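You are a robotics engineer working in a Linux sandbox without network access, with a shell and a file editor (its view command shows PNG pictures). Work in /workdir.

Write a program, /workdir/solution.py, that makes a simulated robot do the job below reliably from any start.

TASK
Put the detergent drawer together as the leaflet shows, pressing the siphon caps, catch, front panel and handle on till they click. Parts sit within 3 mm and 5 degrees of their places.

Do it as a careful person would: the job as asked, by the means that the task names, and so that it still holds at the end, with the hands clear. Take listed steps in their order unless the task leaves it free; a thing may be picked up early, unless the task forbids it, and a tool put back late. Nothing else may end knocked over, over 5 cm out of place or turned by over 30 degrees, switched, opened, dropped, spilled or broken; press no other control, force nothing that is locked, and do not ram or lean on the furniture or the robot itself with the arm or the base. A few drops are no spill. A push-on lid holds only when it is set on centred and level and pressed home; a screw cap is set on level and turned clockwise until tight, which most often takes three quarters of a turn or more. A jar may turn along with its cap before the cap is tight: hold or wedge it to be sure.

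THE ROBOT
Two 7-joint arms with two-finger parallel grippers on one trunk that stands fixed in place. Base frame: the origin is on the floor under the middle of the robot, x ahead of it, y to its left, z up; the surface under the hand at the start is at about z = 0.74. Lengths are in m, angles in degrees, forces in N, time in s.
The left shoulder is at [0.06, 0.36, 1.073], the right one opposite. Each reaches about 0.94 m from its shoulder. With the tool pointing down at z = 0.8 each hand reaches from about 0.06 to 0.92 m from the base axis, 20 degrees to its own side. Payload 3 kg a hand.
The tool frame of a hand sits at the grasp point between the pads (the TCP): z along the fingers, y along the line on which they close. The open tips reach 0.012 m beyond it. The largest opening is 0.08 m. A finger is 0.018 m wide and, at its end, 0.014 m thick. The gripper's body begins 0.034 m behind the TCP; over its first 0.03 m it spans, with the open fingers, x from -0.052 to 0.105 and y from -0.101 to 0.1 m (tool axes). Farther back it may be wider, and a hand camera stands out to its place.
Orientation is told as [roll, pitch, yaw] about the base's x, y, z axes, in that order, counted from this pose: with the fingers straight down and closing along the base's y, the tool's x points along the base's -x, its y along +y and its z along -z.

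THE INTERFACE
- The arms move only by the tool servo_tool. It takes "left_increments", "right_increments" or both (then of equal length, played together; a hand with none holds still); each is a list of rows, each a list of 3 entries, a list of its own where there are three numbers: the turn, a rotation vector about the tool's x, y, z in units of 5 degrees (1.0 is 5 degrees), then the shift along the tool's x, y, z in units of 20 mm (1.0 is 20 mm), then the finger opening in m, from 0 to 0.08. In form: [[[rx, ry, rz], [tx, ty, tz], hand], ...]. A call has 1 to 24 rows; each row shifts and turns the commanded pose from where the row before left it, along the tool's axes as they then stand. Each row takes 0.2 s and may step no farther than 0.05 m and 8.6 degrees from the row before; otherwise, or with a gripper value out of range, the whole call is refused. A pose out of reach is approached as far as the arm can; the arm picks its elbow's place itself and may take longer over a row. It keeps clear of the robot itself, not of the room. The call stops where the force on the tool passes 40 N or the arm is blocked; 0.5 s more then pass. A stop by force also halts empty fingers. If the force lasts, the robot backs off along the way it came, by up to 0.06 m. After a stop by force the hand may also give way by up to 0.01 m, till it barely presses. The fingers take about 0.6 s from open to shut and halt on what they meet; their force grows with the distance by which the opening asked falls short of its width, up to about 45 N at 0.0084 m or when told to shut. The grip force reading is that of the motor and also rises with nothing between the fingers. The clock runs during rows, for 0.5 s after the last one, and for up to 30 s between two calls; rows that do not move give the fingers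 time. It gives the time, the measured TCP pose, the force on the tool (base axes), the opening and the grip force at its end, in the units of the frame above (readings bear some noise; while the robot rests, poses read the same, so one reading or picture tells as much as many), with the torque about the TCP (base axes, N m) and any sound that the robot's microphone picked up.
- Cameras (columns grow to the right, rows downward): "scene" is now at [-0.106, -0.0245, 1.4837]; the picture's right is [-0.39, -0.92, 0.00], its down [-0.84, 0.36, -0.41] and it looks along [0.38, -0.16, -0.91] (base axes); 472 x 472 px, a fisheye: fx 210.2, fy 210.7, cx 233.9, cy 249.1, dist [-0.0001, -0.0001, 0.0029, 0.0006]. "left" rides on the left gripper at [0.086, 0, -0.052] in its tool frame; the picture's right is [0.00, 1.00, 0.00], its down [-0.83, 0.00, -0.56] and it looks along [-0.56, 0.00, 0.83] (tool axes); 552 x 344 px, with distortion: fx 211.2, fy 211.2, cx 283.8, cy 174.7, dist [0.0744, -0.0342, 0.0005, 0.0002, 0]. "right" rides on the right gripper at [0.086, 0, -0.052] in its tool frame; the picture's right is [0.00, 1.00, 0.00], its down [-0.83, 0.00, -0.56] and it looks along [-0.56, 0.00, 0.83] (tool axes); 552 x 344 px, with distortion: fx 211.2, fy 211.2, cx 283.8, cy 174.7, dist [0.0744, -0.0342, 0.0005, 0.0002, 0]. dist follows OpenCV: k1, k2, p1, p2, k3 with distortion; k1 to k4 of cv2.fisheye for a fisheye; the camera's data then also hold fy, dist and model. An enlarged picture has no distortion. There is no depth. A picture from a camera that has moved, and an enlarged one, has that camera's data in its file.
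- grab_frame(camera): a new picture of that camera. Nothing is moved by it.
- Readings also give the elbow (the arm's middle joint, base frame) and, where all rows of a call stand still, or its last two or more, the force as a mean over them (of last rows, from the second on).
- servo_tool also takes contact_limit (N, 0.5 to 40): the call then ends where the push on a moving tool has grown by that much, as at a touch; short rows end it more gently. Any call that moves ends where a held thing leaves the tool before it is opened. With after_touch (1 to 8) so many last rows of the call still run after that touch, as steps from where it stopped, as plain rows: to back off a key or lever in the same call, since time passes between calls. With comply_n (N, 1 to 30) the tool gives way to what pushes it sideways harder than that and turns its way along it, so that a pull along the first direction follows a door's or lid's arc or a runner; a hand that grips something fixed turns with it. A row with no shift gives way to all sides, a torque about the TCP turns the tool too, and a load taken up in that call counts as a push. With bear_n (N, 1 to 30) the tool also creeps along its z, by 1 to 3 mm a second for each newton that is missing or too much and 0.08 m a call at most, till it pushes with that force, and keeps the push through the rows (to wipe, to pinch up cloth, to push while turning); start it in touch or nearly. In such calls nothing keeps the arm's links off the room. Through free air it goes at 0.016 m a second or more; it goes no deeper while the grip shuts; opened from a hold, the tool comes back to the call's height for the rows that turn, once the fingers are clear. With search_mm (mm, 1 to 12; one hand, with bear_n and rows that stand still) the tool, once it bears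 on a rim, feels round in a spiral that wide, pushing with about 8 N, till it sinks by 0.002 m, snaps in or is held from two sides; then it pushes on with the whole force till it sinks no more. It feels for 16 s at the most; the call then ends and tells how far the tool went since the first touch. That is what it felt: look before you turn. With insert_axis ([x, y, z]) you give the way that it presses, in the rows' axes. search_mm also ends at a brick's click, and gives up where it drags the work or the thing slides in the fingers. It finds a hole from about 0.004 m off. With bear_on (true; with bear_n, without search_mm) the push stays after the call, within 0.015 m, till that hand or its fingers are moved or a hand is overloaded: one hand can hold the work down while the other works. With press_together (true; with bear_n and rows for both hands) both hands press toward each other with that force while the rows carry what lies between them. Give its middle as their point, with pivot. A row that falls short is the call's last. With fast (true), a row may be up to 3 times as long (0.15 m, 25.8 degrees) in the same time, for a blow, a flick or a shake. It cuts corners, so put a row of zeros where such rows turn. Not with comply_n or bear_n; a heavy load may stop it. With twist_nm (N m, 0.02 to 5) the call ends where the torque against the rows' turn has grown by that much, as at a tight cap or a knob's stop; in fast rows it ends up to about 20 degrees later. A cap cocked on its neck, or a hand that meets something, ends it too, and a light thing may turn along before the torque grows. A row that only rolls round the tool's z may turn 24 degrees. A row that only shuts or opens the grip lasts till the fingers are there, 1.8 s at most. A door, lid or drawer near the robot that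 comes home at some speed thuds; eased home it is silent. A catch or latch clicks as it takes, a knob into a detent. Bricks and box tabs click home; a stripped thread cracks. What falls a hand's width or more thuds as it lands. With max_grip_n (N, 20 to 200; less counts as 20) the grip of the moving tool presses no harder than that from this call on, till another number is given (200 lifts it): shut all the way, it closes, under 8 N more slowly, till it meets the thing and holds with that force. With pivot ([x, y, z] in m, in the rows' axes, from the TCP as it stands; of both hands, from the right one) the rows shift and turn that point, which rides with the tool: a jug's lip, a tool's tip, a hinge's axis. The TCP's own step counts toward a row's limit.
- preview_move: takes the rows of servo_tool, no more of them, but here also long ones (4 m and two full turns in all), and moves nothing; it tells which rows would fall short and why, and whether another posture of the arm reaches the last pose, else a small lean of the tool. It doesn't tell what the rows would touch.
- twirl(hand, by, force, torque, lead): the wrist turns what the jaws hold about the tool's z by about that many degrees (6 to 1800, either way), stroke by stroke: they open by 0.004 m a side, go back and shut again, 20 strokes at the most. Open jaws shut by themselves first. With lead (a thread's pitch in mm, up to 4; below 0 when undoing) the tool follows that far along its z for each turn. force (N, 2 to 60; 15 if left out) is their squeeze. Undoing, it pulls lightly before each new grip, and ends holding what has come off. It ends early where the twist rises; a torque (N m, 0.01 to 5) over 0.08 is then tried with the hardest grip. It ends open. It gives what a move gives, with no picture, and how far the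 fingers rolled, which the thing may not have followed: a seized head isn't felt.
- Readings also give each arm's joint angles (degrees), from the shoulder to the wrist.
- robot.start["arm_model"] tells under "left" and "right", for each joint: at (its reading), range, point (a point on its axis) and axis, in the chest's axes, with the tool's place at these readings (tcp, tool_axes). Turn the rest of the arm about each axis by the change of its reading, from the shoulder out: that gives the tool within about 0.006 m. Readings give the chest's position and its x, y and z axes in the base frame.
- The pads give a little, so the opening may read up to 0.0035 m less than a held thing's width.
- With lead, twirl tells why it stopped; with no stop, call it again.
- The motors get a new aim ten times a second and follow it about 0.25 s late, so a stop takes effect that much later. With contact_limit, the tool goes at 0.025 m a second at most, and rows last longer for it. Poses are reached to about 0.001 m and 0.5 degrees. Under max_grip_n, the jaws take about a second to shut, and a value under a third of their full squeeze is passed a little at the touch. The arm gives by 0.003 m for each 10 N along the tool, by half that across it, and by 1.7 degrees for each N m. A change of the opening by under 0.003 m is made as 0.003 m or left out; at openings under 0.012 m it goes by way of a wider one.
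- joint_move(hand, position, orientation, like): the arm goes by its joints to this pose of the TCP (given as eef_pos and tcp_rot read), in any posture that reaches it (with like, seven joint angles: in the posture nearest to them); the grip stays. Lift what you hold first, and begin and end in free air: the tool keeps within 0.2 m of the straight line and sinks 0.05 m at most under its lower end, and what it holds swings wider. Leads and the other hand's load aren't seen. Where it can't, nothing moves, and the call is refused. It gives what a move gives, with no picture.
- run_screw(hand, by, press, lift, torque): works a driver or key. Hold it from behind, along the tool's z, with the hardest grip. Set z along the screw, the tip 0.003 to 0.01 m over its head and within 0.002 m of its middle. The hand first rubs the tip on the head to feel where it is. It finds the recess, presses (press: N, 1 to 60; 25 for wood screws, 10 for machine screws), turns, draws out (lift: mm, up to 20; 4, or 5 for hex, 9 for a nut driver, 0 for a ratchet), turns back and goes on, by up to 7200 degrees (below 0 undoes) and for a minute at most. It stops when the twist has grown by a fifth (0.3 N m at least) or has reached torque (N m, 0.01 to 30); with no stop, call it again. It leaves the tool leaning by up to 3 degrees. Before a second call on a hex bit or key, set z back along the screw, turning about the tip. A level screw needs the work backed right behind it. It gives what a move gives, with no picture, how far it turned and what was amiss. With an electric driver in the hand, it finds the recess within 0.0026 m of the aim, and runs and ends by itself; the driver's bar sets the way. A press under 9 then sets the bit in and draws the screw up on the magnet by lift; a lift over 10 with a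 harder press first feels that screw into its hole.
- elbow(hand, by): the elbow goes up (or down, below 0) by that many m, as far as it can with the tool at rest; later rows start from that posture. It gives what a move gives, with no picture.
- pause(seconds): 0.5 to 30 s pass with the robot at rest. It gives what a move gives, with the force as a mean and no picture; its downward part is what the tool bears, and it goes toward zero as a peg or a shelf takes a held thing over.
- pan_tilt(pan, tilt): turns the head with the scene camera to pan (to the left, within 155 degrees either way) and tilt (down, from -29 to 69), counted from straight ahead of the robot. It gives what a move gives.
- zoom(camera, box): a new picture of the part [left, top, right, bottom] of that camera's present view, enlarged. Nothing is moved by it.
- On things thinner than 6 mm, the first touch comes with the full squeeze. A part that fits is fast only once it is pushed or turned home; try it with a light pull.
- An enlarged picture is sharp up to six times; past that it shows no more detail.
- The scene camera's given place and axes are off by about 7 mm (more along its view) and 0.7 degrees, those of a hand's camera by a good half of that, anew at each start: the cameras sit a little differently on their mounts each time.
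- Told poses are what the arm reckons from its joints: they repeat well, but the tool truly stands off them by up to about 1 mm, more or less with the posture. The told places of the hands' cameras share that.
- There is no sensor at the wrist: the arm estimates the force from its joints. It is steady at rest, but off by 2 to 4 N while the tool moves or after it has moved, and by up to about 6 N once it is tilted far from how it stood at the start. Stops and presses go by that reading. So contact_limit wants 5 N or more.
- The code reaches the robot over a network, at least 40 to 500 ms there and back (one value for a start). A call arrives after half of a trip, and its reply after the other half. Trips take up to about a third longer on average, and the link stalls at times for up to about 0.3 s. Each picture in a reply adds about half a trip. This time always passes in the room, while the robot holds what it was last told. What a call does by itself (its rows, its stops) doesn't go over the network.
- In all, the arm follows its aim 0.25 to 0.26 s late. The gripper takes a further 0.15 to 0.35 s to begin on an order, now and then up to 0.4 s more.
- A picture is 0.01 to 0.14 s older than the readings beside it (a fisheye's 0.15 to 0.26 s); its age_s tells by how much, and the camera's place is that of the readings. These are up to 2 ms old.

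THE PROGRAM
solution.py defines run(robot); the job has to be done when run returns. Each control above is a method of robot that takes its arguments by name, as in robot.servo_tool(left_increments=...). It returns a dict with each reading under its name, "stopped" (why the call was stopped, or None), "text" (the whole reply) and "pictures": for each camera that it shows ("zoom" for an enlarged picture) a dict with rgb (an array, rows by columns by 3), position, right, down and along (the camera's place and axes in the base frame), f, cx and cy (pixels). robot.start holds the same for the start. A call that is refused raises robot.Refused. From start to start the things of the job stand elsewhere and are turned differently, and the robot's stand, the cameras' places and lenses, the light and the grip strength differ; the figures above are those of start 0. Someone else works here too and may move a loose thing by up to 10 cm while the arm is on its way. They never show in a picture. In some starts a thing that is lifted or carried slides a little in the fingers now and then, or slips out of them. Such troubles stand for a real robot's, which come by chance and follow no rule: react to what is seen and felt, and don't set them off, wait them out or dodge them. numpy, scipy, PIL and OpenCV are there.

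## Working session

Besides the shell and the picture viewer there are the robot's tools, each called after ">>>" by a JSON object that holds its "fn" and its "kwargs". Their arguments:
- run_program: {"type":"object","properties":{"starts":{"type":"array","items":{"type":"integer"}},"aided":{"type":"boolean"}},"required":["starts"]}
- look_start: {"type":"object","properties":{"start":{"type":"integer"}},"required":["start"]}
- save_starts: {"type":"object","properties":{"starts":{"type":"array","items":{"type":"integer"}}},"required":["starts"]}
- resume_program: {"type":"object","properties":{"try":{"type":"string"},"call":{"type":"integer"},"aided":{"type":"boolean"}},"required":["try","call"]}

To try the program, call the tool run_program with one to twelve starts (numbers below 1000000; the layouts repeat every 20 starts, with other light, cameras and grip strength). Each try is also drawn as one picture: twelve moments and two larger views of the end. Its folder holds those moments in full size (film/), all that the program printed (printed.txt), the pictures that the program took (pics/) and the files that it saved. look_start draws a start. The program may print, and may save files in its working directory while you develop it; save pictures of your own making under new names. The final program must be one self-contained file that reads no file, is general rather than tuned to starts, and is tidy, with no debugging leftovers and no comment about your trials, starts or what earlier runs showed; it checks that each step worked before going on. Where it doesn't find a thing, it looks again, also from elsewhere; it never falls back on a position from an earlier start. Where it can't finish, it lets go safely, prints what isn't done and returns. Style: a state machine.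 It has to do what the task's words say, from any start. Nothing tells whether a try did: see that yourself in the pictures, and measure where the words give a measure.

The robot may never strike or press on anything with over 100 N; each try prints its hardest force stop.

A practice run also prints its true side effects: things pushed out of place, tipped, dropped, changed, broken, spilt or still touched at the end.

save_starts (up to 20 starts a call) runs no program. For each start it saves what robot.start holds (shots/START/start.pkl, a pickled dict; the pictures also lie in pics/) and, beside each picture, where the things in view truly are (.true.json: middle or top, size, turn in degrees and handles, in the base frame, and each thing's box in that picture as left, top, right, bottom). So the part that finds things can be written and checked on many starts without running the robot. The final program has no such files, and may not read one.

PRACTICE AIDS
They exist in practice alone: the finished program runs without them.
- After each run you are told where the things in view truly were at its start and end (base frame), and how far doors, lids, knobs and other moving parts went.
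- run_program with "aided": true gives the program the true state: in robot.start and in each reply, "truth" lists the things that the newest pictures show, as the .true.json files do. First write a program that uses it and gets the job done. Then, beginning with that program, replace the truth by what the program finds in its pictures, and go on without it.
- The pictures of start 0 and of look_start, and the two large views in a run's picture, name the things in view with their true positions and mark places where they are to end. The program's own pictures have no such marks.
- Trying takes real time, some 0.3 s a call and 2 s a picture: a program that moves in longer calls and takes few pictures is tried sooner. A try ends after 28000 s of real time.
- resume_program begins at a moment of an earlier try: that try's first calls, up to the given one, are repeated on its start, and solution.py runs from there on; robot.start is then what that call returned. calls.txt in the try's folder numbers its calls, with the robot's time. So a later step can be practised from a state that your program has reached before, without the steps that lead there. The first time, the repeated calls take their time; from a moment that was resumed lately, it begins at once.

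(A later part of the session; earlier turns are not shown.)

>>> {"fn": "run_program", "kwargs": {"starts": [295,296,297,298,299,300,301,302,303,304,305,306]}}

```text
start 295: the program ran to its end; ended at 496 s after 258 calls; force stops 0; side effects: none; picture: runs/046_start295/film.png
truly, at the start (base frame, m): drawer shell middle [0.542, 0.057, 0.765], turned -89.0 degrees; long divider middle [0.519, 0.352, 0.781], turned -4.0 degrees; short divider middle [0.461, 0.298, 0.781], turned -94.0 degrees; liquid flap middle [0.469, 0.413, 0.781], turned -94.0 degrees; softener insert middle [0.633, -0.179, 0.77], turned 95.0 degrees; siphon cap middle [0.48, -0.078, 0.756], turned -51.0 degrees; siphon cap middle [0.569, -0.087, 0.756], turned -84.0 degrees; stop catch middle [0.46, -0.169, 0.755], turned -96.0 degrees; front panel middle [0.578, 0.348, 0.788], turned -94.0 degrees; pull handle middle [0.735, -0.155, 0.754], turned -77.0 degrees; slotted holder middle [0.519, 0.352, 0.757], turned -94.0 degrees
truly, at the end (base frame, m): drawer shell middle [0.545, 0.055, 0.765], turned -89.0 degrees; long divider middle [0.549, 0.043, 0.775], turned 91.0 degrees; short divider middle [0.549, 0.01, 0.775], turned 91.0 degrees; liquid flap middle [0.548, 0.088, 0.775], turned 91.0 degrees; softener insert middle [0.495, 0.009, 0.774], turned -89.0 degrees; siphon cap middle [0.496, 0.009, 0.764], turned -175.0 degrees; siphon cap middle [0.62, 0.012, 0.764], turned 128.0 degrees; stop catch middle [0.656, 0.093, 0.79], turned -89.0 degrees; front panel middle [0.431, 0.053, 0.78], turned -89.0 degrees; pull handle middle [0.42, 0.053, 0.804], turned -89.0 degrees; slotted holder middle [0.524, 0.352, 0.757], turned -94.0 degrees
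The drawer is put together.

start 296: the program ran to its end; ended at 727 s after 344 calls; force stops 0; side effects: none; picture: runs/046_start296/film.png
truly, at the start (base frame, m): drawer shell middle [0.68, 0.023, 0.765], turned 93.0 degrees; long divider middle [0.622, 0.258, 0.781], turned 2.0 degrees; short divider middle [0.569, 0.199, 0.781], turned -88.0 degrees; liquid flap middle [0.564, 0.314, 0.781], turned -88.0 degrees; softener insert middle [0.785, -0.157, 0.77], turned 172.0 degrees; siphon cap middle [0.644, -0.203, 0.749], turned -94.0 degrees; siphon cap middle [0.603, -0.208, 0.756], turned -69.0 degrees; stop catch middle [0.702, -0.231, 0.755], turned -82.0 degrees; front panel middle [0.68, 0.261, 0.788], turned -88.0 degrees; pull handle middle [0.788, -0.31, 0.754], turned 122.0 degrees; slotted holder middle [0.622, 0.258, 0.757], turned -88.0 degrees
truly, at the end (base frame, m): drawer shell middle [0.683, 0.023, 0.765], turned 93.0 degrees; long divider middle [0.679, 0.035, 0.775], turned 93.0 degrees; short divider middle [0.678, 0.068, 0.775], turned -87.0 degrees; liquid flap middle [0.681, -0.01, 0.775], turned -87.0 degrees; softener insert middle [0.732, 0.071, 0.774], turned 92.0 degrees; siphon cap middle [0.731, 0.071, 0.764], turned 133.0 degrees; siphon cap middle [0.608, 0.065, 0.764], turned 168.0 degrees; stop catch middle [0.573, -0.017, 0.79], turned -87.0 degrees; front panel middle [0.797, 0.029, 0.78], turned 93.0 degrees; pull handle middle [0.808, 0.029, 0.804], turned 93.0 degrees; slotted holder middle [0.622, 0.258, 0.757], turned -88.0 degrees
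The drawer is put together.

start 297: the program ran to its end; ended at 958 s after 386 calls; force stops 0; side effects: none; picture: runs/046_start297/film.png
truly, at the start (base frame, m): drawer shell middle [0.66, -0.031, 0.765], turned 4.0 degrees; long divider middle [0.641, 0.281, 0.781], turned -3.0 degrees; short divider middle [0.582, 0.227, 0.781], turned -93.0 degrees; liquid flap middle [0.589, 0.342, 0.781], turned -93.0 degrees; softener insert middle [0.86, 0.019, 0.77], turned -172.0 degrees; siphon cap middle [0.651, -0.179, 0.756], turned -94.0 degrees; siphon cap middle [0.506, -0.227, 0.756], turned -90.0 degrees; stop catch middle [0.661, -0.235, 0.755], turned -98.0 degrees; front panel middle [0.699, 0.278, 0.788], turned -93.0 degrees; pull handle middle [0.754, -0.261, 0.754], turned 177.0 degrees; slotted holder middle [0.641, 0.281, 0.757], turned -93.0 degrees
truly, at the end (base frame, m): drawer shell middle [0.601, 0.012, 0.765], turned 5.0 degrees; long divider middle [0.613, 0.016, 0.775], turned 5.0 degrees; short divider middle [0.647, 0.019, 0.775], turned 5.0 degrees; liquid flap middle [0.568, 0.012, 0.775], turned 5.0 degrees; softener insert middle [0.651, -0.035, 0.774], turned 5.0 degrees; siphon cap middle [0.64, 0.089, 0.764], turned 151.0 degrees; stop catch middle [0.556, 0.12, 0.79], turned -175.0 degrees; front panel middle [0.612, -0.102, 0.78], turned 5.0 degrees; pull handle middle [0.613, -0.113, 0.804], turned 5.0 degrees; slotted holder middle [0.642, 0.281, 0.757], turned -94.0 degrees
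The drawer is put together.

start 298: the program ran to its end; ended at 664 s after 299 calls; force stops 0; side effects: none; picture: runs/046_start298/film.png
truly, at the start (base frame, m): drawer shell middle [0.733, 0.023, 0.765], turned -88.0 degrees; long divider middle [0.735, 0.272, 0.781], turned 23.0 degrees; short divider middle [0.707, 0.197, 0.781], turned -67.0 degrees; liquid flap middle [0.661, 0.303, 0.781], turned -67.0 degrees; softener insert middle [0.863, -0.122, 0.77], turned 78.0 degrees; siphon cap middle [0.757, -0.101, 0.749], turned 53.0 degrees; siphon cap middle [0.575, -0.213, 0.756], turned -98.0 degrees; stop catch middle [0.746, -0.175, 0.755], turned -56.0 degrees; front panel middle [0.788, 0.295, 0.788], turned -67.0 degrees; pull handle middle [0.902, -0.293, 0.754], turned -133.0 degrees; slotted holder middle [0.735, 0.272, 0.757], turned -67.0 degrees
truly, at the end (base frame, m): drawer shell middle [0.678, 0.025, 0.765], turned -88.0 degrees; long divider middle [0.682, 0.012, 0.775], turned 92.0 degrees; short divider middle [0.684, -0.021, 0.775], turned -88.0 degrees; liquid flap middle [0.681, 0.057, 0.775], turned -88.0 degrees; softener insert middle [0.63, -0.022, 0.774], turned 92.0 degrees; siphon cap middle [0.753, -0.018, 0.764], turned 115.0 degrees; stop catch middle [0.788, 0.064, 0.79], turned 92.0 degrees; front panel middle [0.564, 0.02, 0.78], turned -88.0 degrees; pull handle middle [0.553, 0.02, 0.804], turned -88.0 degrees
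The drawer is put together.

start 299: the program ran to its end; ended at 559 s after 282 calls; force stops 0; side effects: none; picture: runs/046_start299/film.png
truly, at the start (base frame, m): drawer shell middle [0.557, -0.01, 0.765], turned 2.0 degrees; long divider middle [0.674, 0.263, 0.781], turned -12.0 degrees; short divider middle [0.608, 0.218, 0.781], turned -102.0 degrees; liquid flap middle [0.633, 0.331, 0.781], turned -102.0 degrees; softener insert middle [0.76, -0.195, 0.77], turned -50.0 degrees; siphon cap middle [0.589, -0.21, 0.749], turned 106.0 degrees; siphon cap middle [0.539, -0.165, 0.756], turned -96.0 degrees; stop catch middle [0.68, -0.284, 0.755], turned -119.0 degrees; front panel middle [0.731, 0.25, 0.788], turned -102.0 degrees; pull handle middle [0.619, -0.407, 0.754], turned -103.0 degrees; slotted holder middle [0.674, 0.263, 0.757], turned -102.0 degrees
truly, at the end (base frame, m): drawer shell middle [0.558, -0.012, 0.765], turned 2.0 degrees; long divider middle [0.57, -0.008, 0.775], turned -178.0 degrees; short divider middle [0.603, -0.007, 0.775], turned -178.0 degrees; liquid flap middle [0.525, -0.01, 0.775], turned 2.0 degrees; softener insert middle [0.604, -0.062, 0.774], turned 2.0 degrees; siphon cap middle [0.601, 0.063, 0.764], turned 138.0 degrees; stop catch middle [0.519, 0.099, 0.79], turned -178.0 degrees; front panel middle [0.561, -0.126, 0.78], turned 2.0 degrees; pull handle middle [0.561, -0.137, 0.804], turned 1.0 degrees
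The drawer is put together.

start 300: the program ran to its end; ended at 587 s after 259 calls; force stops 0; side effects: none; picture: runs/046_start300/film.png
truly, at the start (base frame, m): drawer shell middle [0.64, -0.074, 0.765], turned -86.0 degrees; long divider middle [0.522, 0.232, 0.781], turned 14.0 degrees; short divider middle [0.483, 0.162, 0.781], turned -76.0 degrees; liquid flap middle [0.454, 0.273, 0.781], turned -76.0 degrees; softener insert middle [0.727, -0.229, 0.77], turned -70.0 degrees; siphon cap middle [0.471, -0.191, 0.749], turned 49.0 degrees; siphon cap middle [0.521, -0.213, 0.756], turned -60.0 degrees; stop catch middle [0.429, -0.325, 0.755], turned -90.0 degrees; front panel middle [0.578, 0.246, 0.788], turned -76.0 degrees; pull handle middle [0.78, -0.409, 0.754], turned -4.0 degrees; slotted holder middle [0.522, 0.232, 0.757], turned -76.0 degrees; leaflet middle [0.92, -0.075, 0.873], turned -95.0 degrees
truly, at the end (base frame, m): drawer shell middle [0.641, -0.074, 0.765], turned -86.0 degrees; long divider middle [0.645, -0.086, 0.775], turned 94.0 degrees; short divider middle [0.648, -0.118, 0.775], turned -86.0 degrees; liquid flap middle [0.642, -0.04, 0.775], turned -86.0 degrees; softener insert middle [0.594, -0.122, 0.774], turned -86.0 degrees; siphon cap middle [0.717, -0.113, 0.764], turned 66.0 degrees; stop catch middle [0.75, -0.031, 0.79], turned -86.0 degrees; front panel middle [0.527, -0.082, 0.78], turned -86.0 degrees; pull handle middle [0.516, -0.083, 0.804], turned -86.0 degrees; slotted holder middle [0.518, 0.231, 0.757], turned -75.0 degrees
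The drawer is put together.

start 301: the program ran to its end; ended at 512 s after 241 calls; force stops 0; side effects: none; picture: runs/046_start301/film.png
truly, at the start (base frame, m): drawer shell middle [0.546, -0.047, 0.765], turned -92.0 degrees; long divider middle [0.578, 0.221, 0.781], turned -15.0 degrees; short divider middle [0.51, 0.18, 0.781], turned -105.0 degrees; liquid flap middle [0.541, 0.291, 0.781], turned -105.0 degrees; softener insert middle [0.587, -0.227, 0.77], turned -108.0 degrees; siphon cap middle [0.542, -0.309, 0.756], turned -77.0 degrees; siphon cap middle [0.477, -0.235, 0.756], turned -81.0 degrees; stop catch middle [0.499, -0.39, 0.755], turned -56.0 degrees; front panel middle [0.635, 0.205, 0.788], turned -105.0 degrees; pull handle middle [0.593, -0.348, 0.754], turned -85.0 degrees; slotted holder middle [0.578, 0.221, 0.757], turned -105.0 degrees; leaflet middle [0.869, -0.066, 0.873], turned -89.0 degrees
truly, at the end (base frame, m): drawer shell middle [0.548, -0.046, 0.765], turned -92.0 degrees; long divider middle [0.552, -0.058, 0.775], turned 88.0 degrees; short divider middle [0.55, -0.091, 0.775], turned -93.0 degrees; liquid flap middle [0.553, -0.013, 0.775], turned -91.0 degrees; softener insert middle [0.495, -0.089, 0.774], turned 88.0 degrees; siphon cap middle [0.62, -0.093, 0.764], turned -114.0 degrees; stop catch middle [0.661, -0.014, 0.79], turned -92.0 degrees; front panel middle [0.434, -0.042, 0.78], turned -92.0 degrees; pull handle middle [0.423, -0.042, 0.804], turned -92.0 degrees; slotted holder middle [0.578, 0.221, 0.757], turned -105.0 degrees
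The drawer is put together.

start 302: the program ran to its end; ended at 603 s after 300 calls; force stops 0; side effects: none; picture: runs/046_start302/film.png
truly, at the start (base frame, m): drawer shell middle [0.622, 0.011, 0.765], turned 82.0 degrees; long divider middle [0.666, 0.309, 0.781], turned -16.0 degrees; short divider middle [0.597, 0.269, 0.781], turned -106.0 degrees; liquid flap middle [0.629, 0.379, 0.781], turned -106.0 degrees; softener insert middle [0.47, 0.193, 0.77], turned 139.0 degrees; siphon cap middle [0.61, -0.146, 0.749], turned -52.0 degrees; siphon cap middle [0.422, -0.192, 0.756], turned -94.0 degrees; stop catch middle [0.565, -0.268, 0.748], turned -4.0 degrees; front panel middle [0.722, 0.292, 0.788], turned -106.0 degrees; pull handle middle [0.671, -0.28, 0.754], turned -62.0 degrees; slotted holder middle [0.666, 0.309, 0.757], turned -106.0 degrees; leaflet middle [0.931, -0.028, 0.873], turned -92.0 degrees
truly, at the end (base frame, m): drawer shell middle [0.623, 0.011, 0.765], turned 83.0 degrees; long divider middle [0.621, 0.023, 0.775], turned -97.0 degrees; short divider middle [0.625, 0.057, 0.775], turned -97.0 degrees; liquid flap middle [0.616, -0.022, 0.775], turned -97.0 degrees; softener insert middle [0.679, 0.05, 0.774], turned -97.0 degrees; siphon cap middle [0.556, 0.065, 0.764], turned -67.0 degrees; stop catch middle [0.508, -0.01, 0.79], turned 83.0 degrees; front panel middle [0.736, -0.002, 0.78], turned 83.0 degrees; pull handle middle [0.747, -0.004, 0.804], turned 83.0 degrees; slotted holder middle [0.669, 0.308, 0.757], turned -106.0 degrees
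The drawer is put together.

start 303: the program ran to its end; ended at 1018 s after 412 calls; force stops 0; side effects: none; picture: runs/046_start303/film.png
truly, at the start (base frame, m): drawer shell middle [0.645, -0.08, 0.765], turned -90.0 degrees; long divider middle [0.612, 0.187, 0.781], turned 24.0 degrees; short divider middle [0.584, 0.112, 0.781], turned -66.0 degrees; liquid flap middle [0.538, 0.218, 0.781], turned -66.0 degrees; softener insert middle [0.721, -0.288, 0.77], turned -2.0 degrees; siphon cap middle [0.575, -0.205, 0.749], turned 160.0 degrees; siphon cap middle [0.557, -0.276, 0.749], turned 36.0 degrees; stop catch middle [0.596, -0.371, 0.755], turned -112.0 degrees; front panel middle [0.665, 0.21, 0.788], turned -66.0 degrees; pull handle middle [0.626, -0.286, 0.754], turned 68.0 degrees; slotted holder middle [0.612, 0.187, 0.757], turned -66.0 degrees
truly, at the end (base frame, m): drawer shell middle [0.607, -0.098, 0.765], turned -90.0 degrees; long divider middle [0.611, -0.11, 0.775], turned 91.0 degrees; short divider middle [0.611, -0.144, 0.775], turned -90.0 degrees; liquid flap middle [0.61, -0.065, 0.775], turned -89.0 degrees; softener insert middle [0.557, -0.144, 0.774], turned -89.0 degrees; siphon cap middle [0.681, -0.143, 0.764], turned -89.0 degrees; stop catch middle [0.719, -0.062, 0.79], turned -89.0 degrees; front panel middle [0.493, -0.099, 0.78], turned -90.0 degrees; pull handle middle [0.482, -0.099, 0.804], turned -90.0 degrees
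The drawer is put together.

start 304: the program ran to its end; ended at 567 s after 257 calls; force stops 0; side effects: none; picture: runs/046_start304/film.png
truly, at the start (base frame, m): drawer shell middle [0.617, -0.076, 0.765], turned 180.0 degrees; long divider middle [0.718, 0.196, 0.781], turned -17.0 degrees; short divider middle [0.648, 0.157, 0.781], turned -107.0 degrees; liquid flap middle [0.682, 0.267, 0.781], turned -107.0 degrees; softener insert middle [0.792, -0.286, 0.77], turned 58.0 degrees; siphon cap middle [0.646, -0.283, 0.749], turned 55.0 degrees; siphon cap middle [0.703, -0.27, 0.756], turned -95.0 degrees; stop catch middle [0.625, -0.41, 0.755], turned -87.0 degrees; front panel middle [0.774, 0.179, 0.788], turned -107.0 degrees; pull handle middle [0.663, -0.467, 0.754], turned -1.0 degrees; slotted holder middle [0.718, 0.196, 0.757], turned -107.0 degrees
truly, at the end (base frame, m): drawer shell middle [0.619, -0.078, 0.765], turned 179.0 degrees; long divider middle [0.608, -0.082, 0.775], turned -1.0 degrees; short divider middle [0.574, -0.082, 0.775], turned -1.0 degrees; liquid flap middle [0.653, -0.082, 0.775], turned 0.0 degrees; softener insert middle [0.576, -0.027, 0.774], turned -1.0 degrees; siphon cap middle [0.574, -0.027, 0.764], turned 122.0 degrees; siphon cap middle [0.573, -0.151, 0.764], turned -161.0 degrees; stop catch middle [0.653, -0.191, 0.79], turned 0.0 degrees; front panel middle [0.62, 0.036, 0.78], turned 180.0 degrees; pull handle middle [0.62, 0.047, 0.804], turned 179.0 degrees
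The drawer is put together.

start 305: the program ran to its end; ended at 746 s after 357 calls; force stops 0; side effects: none; picture: runs/046_start305/film.png
truly, at the start (base frame, m): drawer shell middle [0.528, -0.147, 0.765], turned -123.0 degrees; long divider middle [0.549, 0.148, 0.781], turned -19.0 degrees; short divider middle [0.478, 0.112, 0.781], turned -109.0 degrees; liquid flap middle [0.516, 0.221, 0.781], turned -109.0 degrees; softener insert middle [0.612, -0.352, 0.77], turned -172.0 degrees; siphon cap middle [0.498, -0.354, 0.749], turned -168.0 degrees; siphon cap middle [0.492, -0.426, 0.756], turned -83.0 degrees; stop catch middle [0.404, -0.347, 0.748], turned -75.0 degrees; front panel middle [0.605, 0.129, 0.788], turned -109.0 degrees; pull handle middle [0.62, -0.512, 0.754], turned -29.0 degrees; slotted holder middle [0.549, 0.148, 0.757], turned -109.0 degrees
truly, at the end (base frame, m): drawer shell middle [0.53, -0.146, 0.765], turned -123.0 degrees; long divider middle [0.526, -0.158, 0.775], turned 57.0 degrees; short divider middle [0.508, -0.186, 0.775], turned -122.0 degrees; liquid flap middle [0.551, -0.12, 0.775], turned -123.0 degrees; softener insert middle [0.462, -0.157, 0.774], turned 58.0 degrees; siphon cap middle [0.567, -0.224, 0.764], turned 174.0 degrees; stop catch middle [0.643, -0.177, 0.79], turned 57.0 degrees; front panel middle [0.433, -0.085, 0.78], turned -122.0 degrees; pull handle middle [0.424, -0.079, 0.804], turned -123.0 degrees
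The drawer is put together.

start 306: the program ran to its end; ended at 732 s after 353 calls; force stops 0; side effects: none; picture: runs/046_start306/film.png
truly, at the start (base frame, m): drawer shell middle [0.607, -0.134, 0.765], turned -94.0 degrees; long divider middle [0.658, 0.186, 0.781], turned 5.0 degrees; short divider middle [0.608, 0.124, 0.781], turned -85.0 degrees; liquid flap middle [0.598, 0.238, 0.781], turned -85.0 degrees; softener insert middle [0.614, -0.321, 0.77], turned -158.0 degrees; siphon cap middle [0.53, -0.277, 0.749], turned 69.0 degrees; siphon cap middle [0.523, -0.432, 0.756], turned -55.0 degrees; stop catch middle [0.583, -0.45, 0.748], turned 157.0 degrees; front panel middle [0.716, 0.191, 0.788], turned -85.0 degrees; pull handle middle [0.69, -0.488, 0.754], turned -115.0 degrees; slotted holder middle [0.658, 0.186, 0.757], turned -85.0 degrees; leaflet middle [0.933, -0.077, 0.873], turned -105.0 degrees
truly, at the end (base frame, m): drawer shell middle [0.607, -0.133, 0.765], turned -95.0 degrees; long divider middle [0.61, -0.145, 0.775], turned 85.0 degrees; short divider middle [0.607, -0.179, 0.775], turned -94.0 degrees; liquid flap middle [0.614, -0.1, 0.775], turned -95.0 degrees; softener insert middle [0.553, -0.174, 0.774], turned 85.0 degrees; siphon cap middle [0.677, -0.184, 0.764], turned -66.0 degrees; stop catch middle [0.722, -0.107, 0.79], turned 86.0 degrees; front panel middle [0.494, -0.124, 0.78], turned -95.0 degrees; pull handle middle [0.482, -0.124, 0.804], turned -95.0 degrees
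The drawer is put together.
```

```bash
cd /workdir; md5sum solution.py runs/046_start295/solution.py; cat > /tmp/m.py <<'EOF'
import numpy as np
# true end poses from the reply (mm, deg): shell, long, short, flap, insert, back cap, catch, panel, handle, [front cap]
D={295:"545 55 -89|549 43 91|549 10 91|548 88 91|495 9 -89|620 12 0|656 93 -89|431 53 -89|420 53 -89|496 9 0",
296:"683 23 93|679 35 93|678 68 -87|681 -10 -87|732 71 92|608 65 0|573 -17 -87|797 29 93|808 29 93|731 71 0",
297:"601 12 5|613 16 5|647 19 5|568 12 5|651 -35 5|640 89 0|556 120 -175|612 -102 5|613 -113 5",
298:"678 25 -88|682 12 92|684 -21 -88|681 57 -88|630 -22 92|753 -18 0|788 64 92|564 20 -88|553 20 -88",
299:"558 -12 2|570 -8 -178|603 -7 -178|525 -10 2|604 -62 2|601 63 0|519 99 -178|561 -126 2|561 -137 1",
300:"641 -74 -86|645 -86 94|648 -118 -86|642 -40 -86|594 -122 -86|717 -113 0|750 -31 -86|527 -82 -86|516 -83 -86",
301:"548 -46 -92|552 -58 88|550 -91 -93|553 -13 -91|495 -89 88|620 -93 0|661 -14 -92|434 -42 -92|423 -42 -92",
302:"623 11 83|621 23 -97|625 57 -97|616 -22 -97|679 50 -97|556 65 0|508 -10 83|736 -2 83|747 -4 83",
303:"607 -98 -90|611 -110 91|611 -144 -90|610 -65 -89|557 -144 -89|681 -143 0|719 -62 -89|493 -99 -90|482 -99 -90",
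304:"619 -78 179|608 -82 -1|574 -82 -1|653 -82 0|576 -27 -1|573 -151 0|653 -191 0|620 36 180|620 47 179|574 -27 0",
305:"530 -146 -123|526 -158 57|508 -186 -122|551 -120 -123|462 -157 58|567 -224 0|643 -177 57|433 -85 -122|424 -79 -123",
306:"607 -133 -95|610 -145 85|607 -179 -94|614 -100 -95|553 -174 85|677 -184 0|722 -107 86|494 -124 -95|482 -124 -95"}
names='long short flap insert backcap catch panel handle frontcap'.split()
seat=np.array([(12,0),(45.25,0),(-33.25,0),(45.25,-54.25),(45,70),(-35,108.5),(0,-117.5),(0,-128.5),(45,-55)])+(0,3.5)
worst=np.zeros(9); turn=0
for k,s in D.items():
    a=np.array([r.split() for r in s.split('|')],float); n=len(a)-1
    ks=[i for i in range(n+1) if i not in (5,9)]; dy=(a[ks,2]-a[0,2]+90)%180-90; turn=max(turn,np.abs(dy).max())
    y=np.radians(a[0,2]+dy.mean()); R=np.array([[np.cos(y),-np.sin(y)],[np.sin(y),np.cos(y)]])
    worst[:n]=np.maximum(worst[:n],np.linalg.norm((a[1:,:2]-a[0,:2])@R-seat[:n],axis=1))
print(dict(zip(names,worst.round(1).tolist())),'max turn',turn)
EOF
python3 /tmp/m.py; grep -n "pause" -B8 -A5 src/40_arms.py | head -50; for d in runs/046*; do echo -n "${d##*start}:$(grep -c pause $d/calls.txt) "; done; echo; for d in runs/04[23]*; do echo -n "$(grep -c pause $d/calls.txt)/$(grep -c ^DROPPED $d/log.txt) "; done
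```

```text
c4726c8c059ed24787bcad4700b0f7b9  solution.py
c4726c8c059ed24787bcad4700b0f7b9  runs/046_start295/solution.py
{'long': 1.2, 'short': 1.3, 'flap': 1.5, 'insert': 1.7, 'backcap': 1.0, 'catch': 1.1, 'panel': 1.1, 'handle': 1.4, 'frontcap': 1.7} max turn 1.0
170-            if stopped:
171-                passed = [a @ twist(step * s) for a, step in zip(path, steps) for s in np.linspace(0, 1, 12)]
172-                self.aim = min(passed, key=lambda pose: np.dot(gap(pose, self.pose), (1, MM)))
173-            distance, angle = gap(self.aim, self.pose)
174-            strayed = (distance > 0.012 or angle > 5) and (stopped or not options)
175-            if strayed or "now the measured one" in (stopped or ""):
176-                self.aim, stopped = self.pose, stopped or "fell short"
177-            if "left the tool" in (stopped or ""):
178:                self.rig.call("pause", seconds=1.0)
179-            self.rig.check_loads()
180-            if stopped:
181-                return stopped
182-        return None
183-
295:0 296:0 297:1 298:0 299:0 300:0 301:0 302:0 303:3 304:0 305:2 306:2 
0/0 0/0 0/0 0/0 0/0 5/5 0/0 0/0 0/0 0/0 0/0 0/0 1/1 0/0 2/2 2/2 3/3 0/0 0/0 2/2 0/0 2/2 0/0 1/1 
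```

View /workdir/runs/046_start303/film.png

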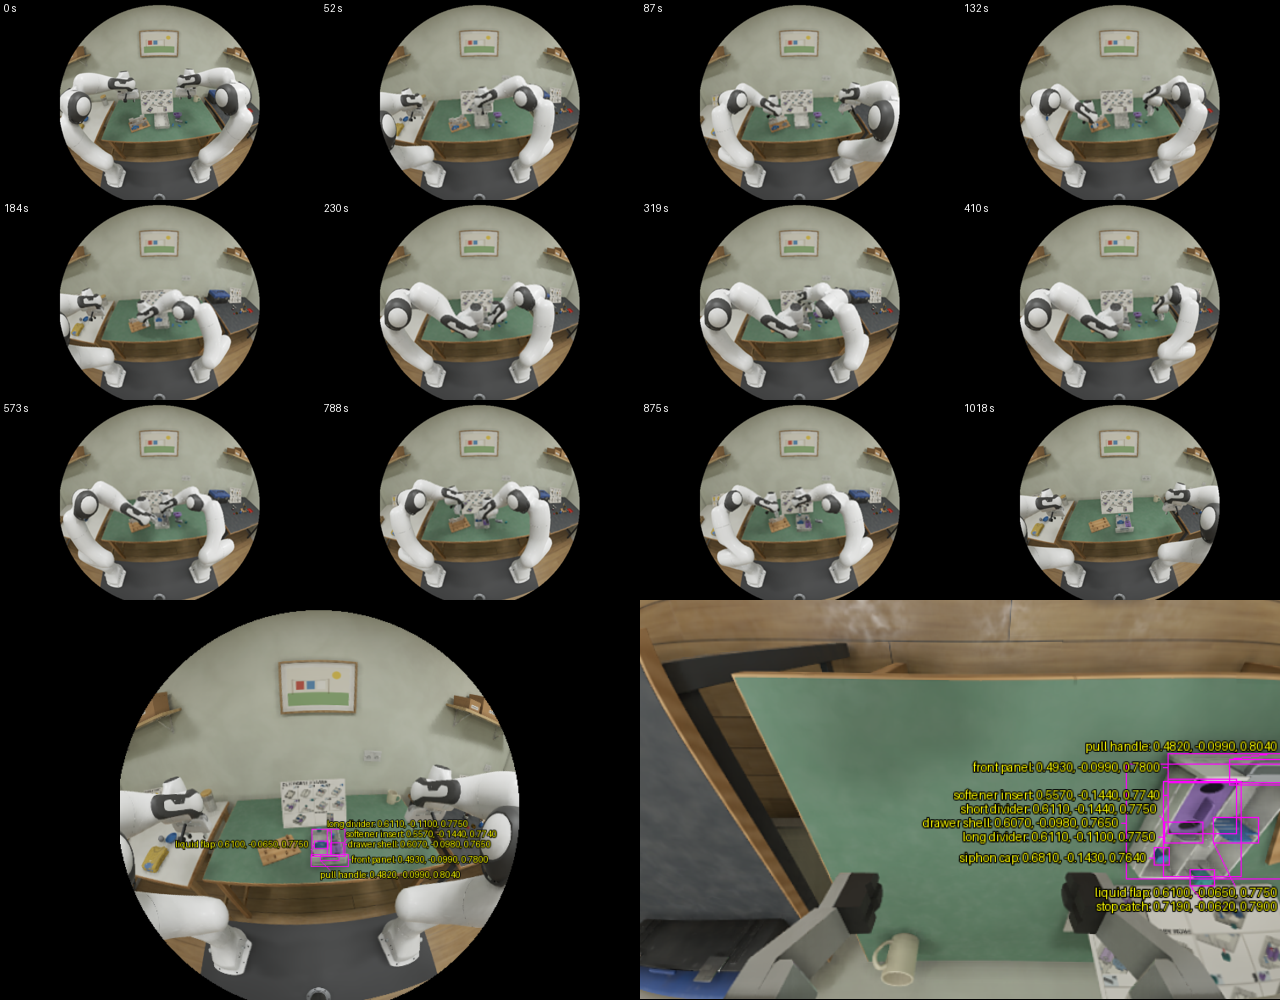

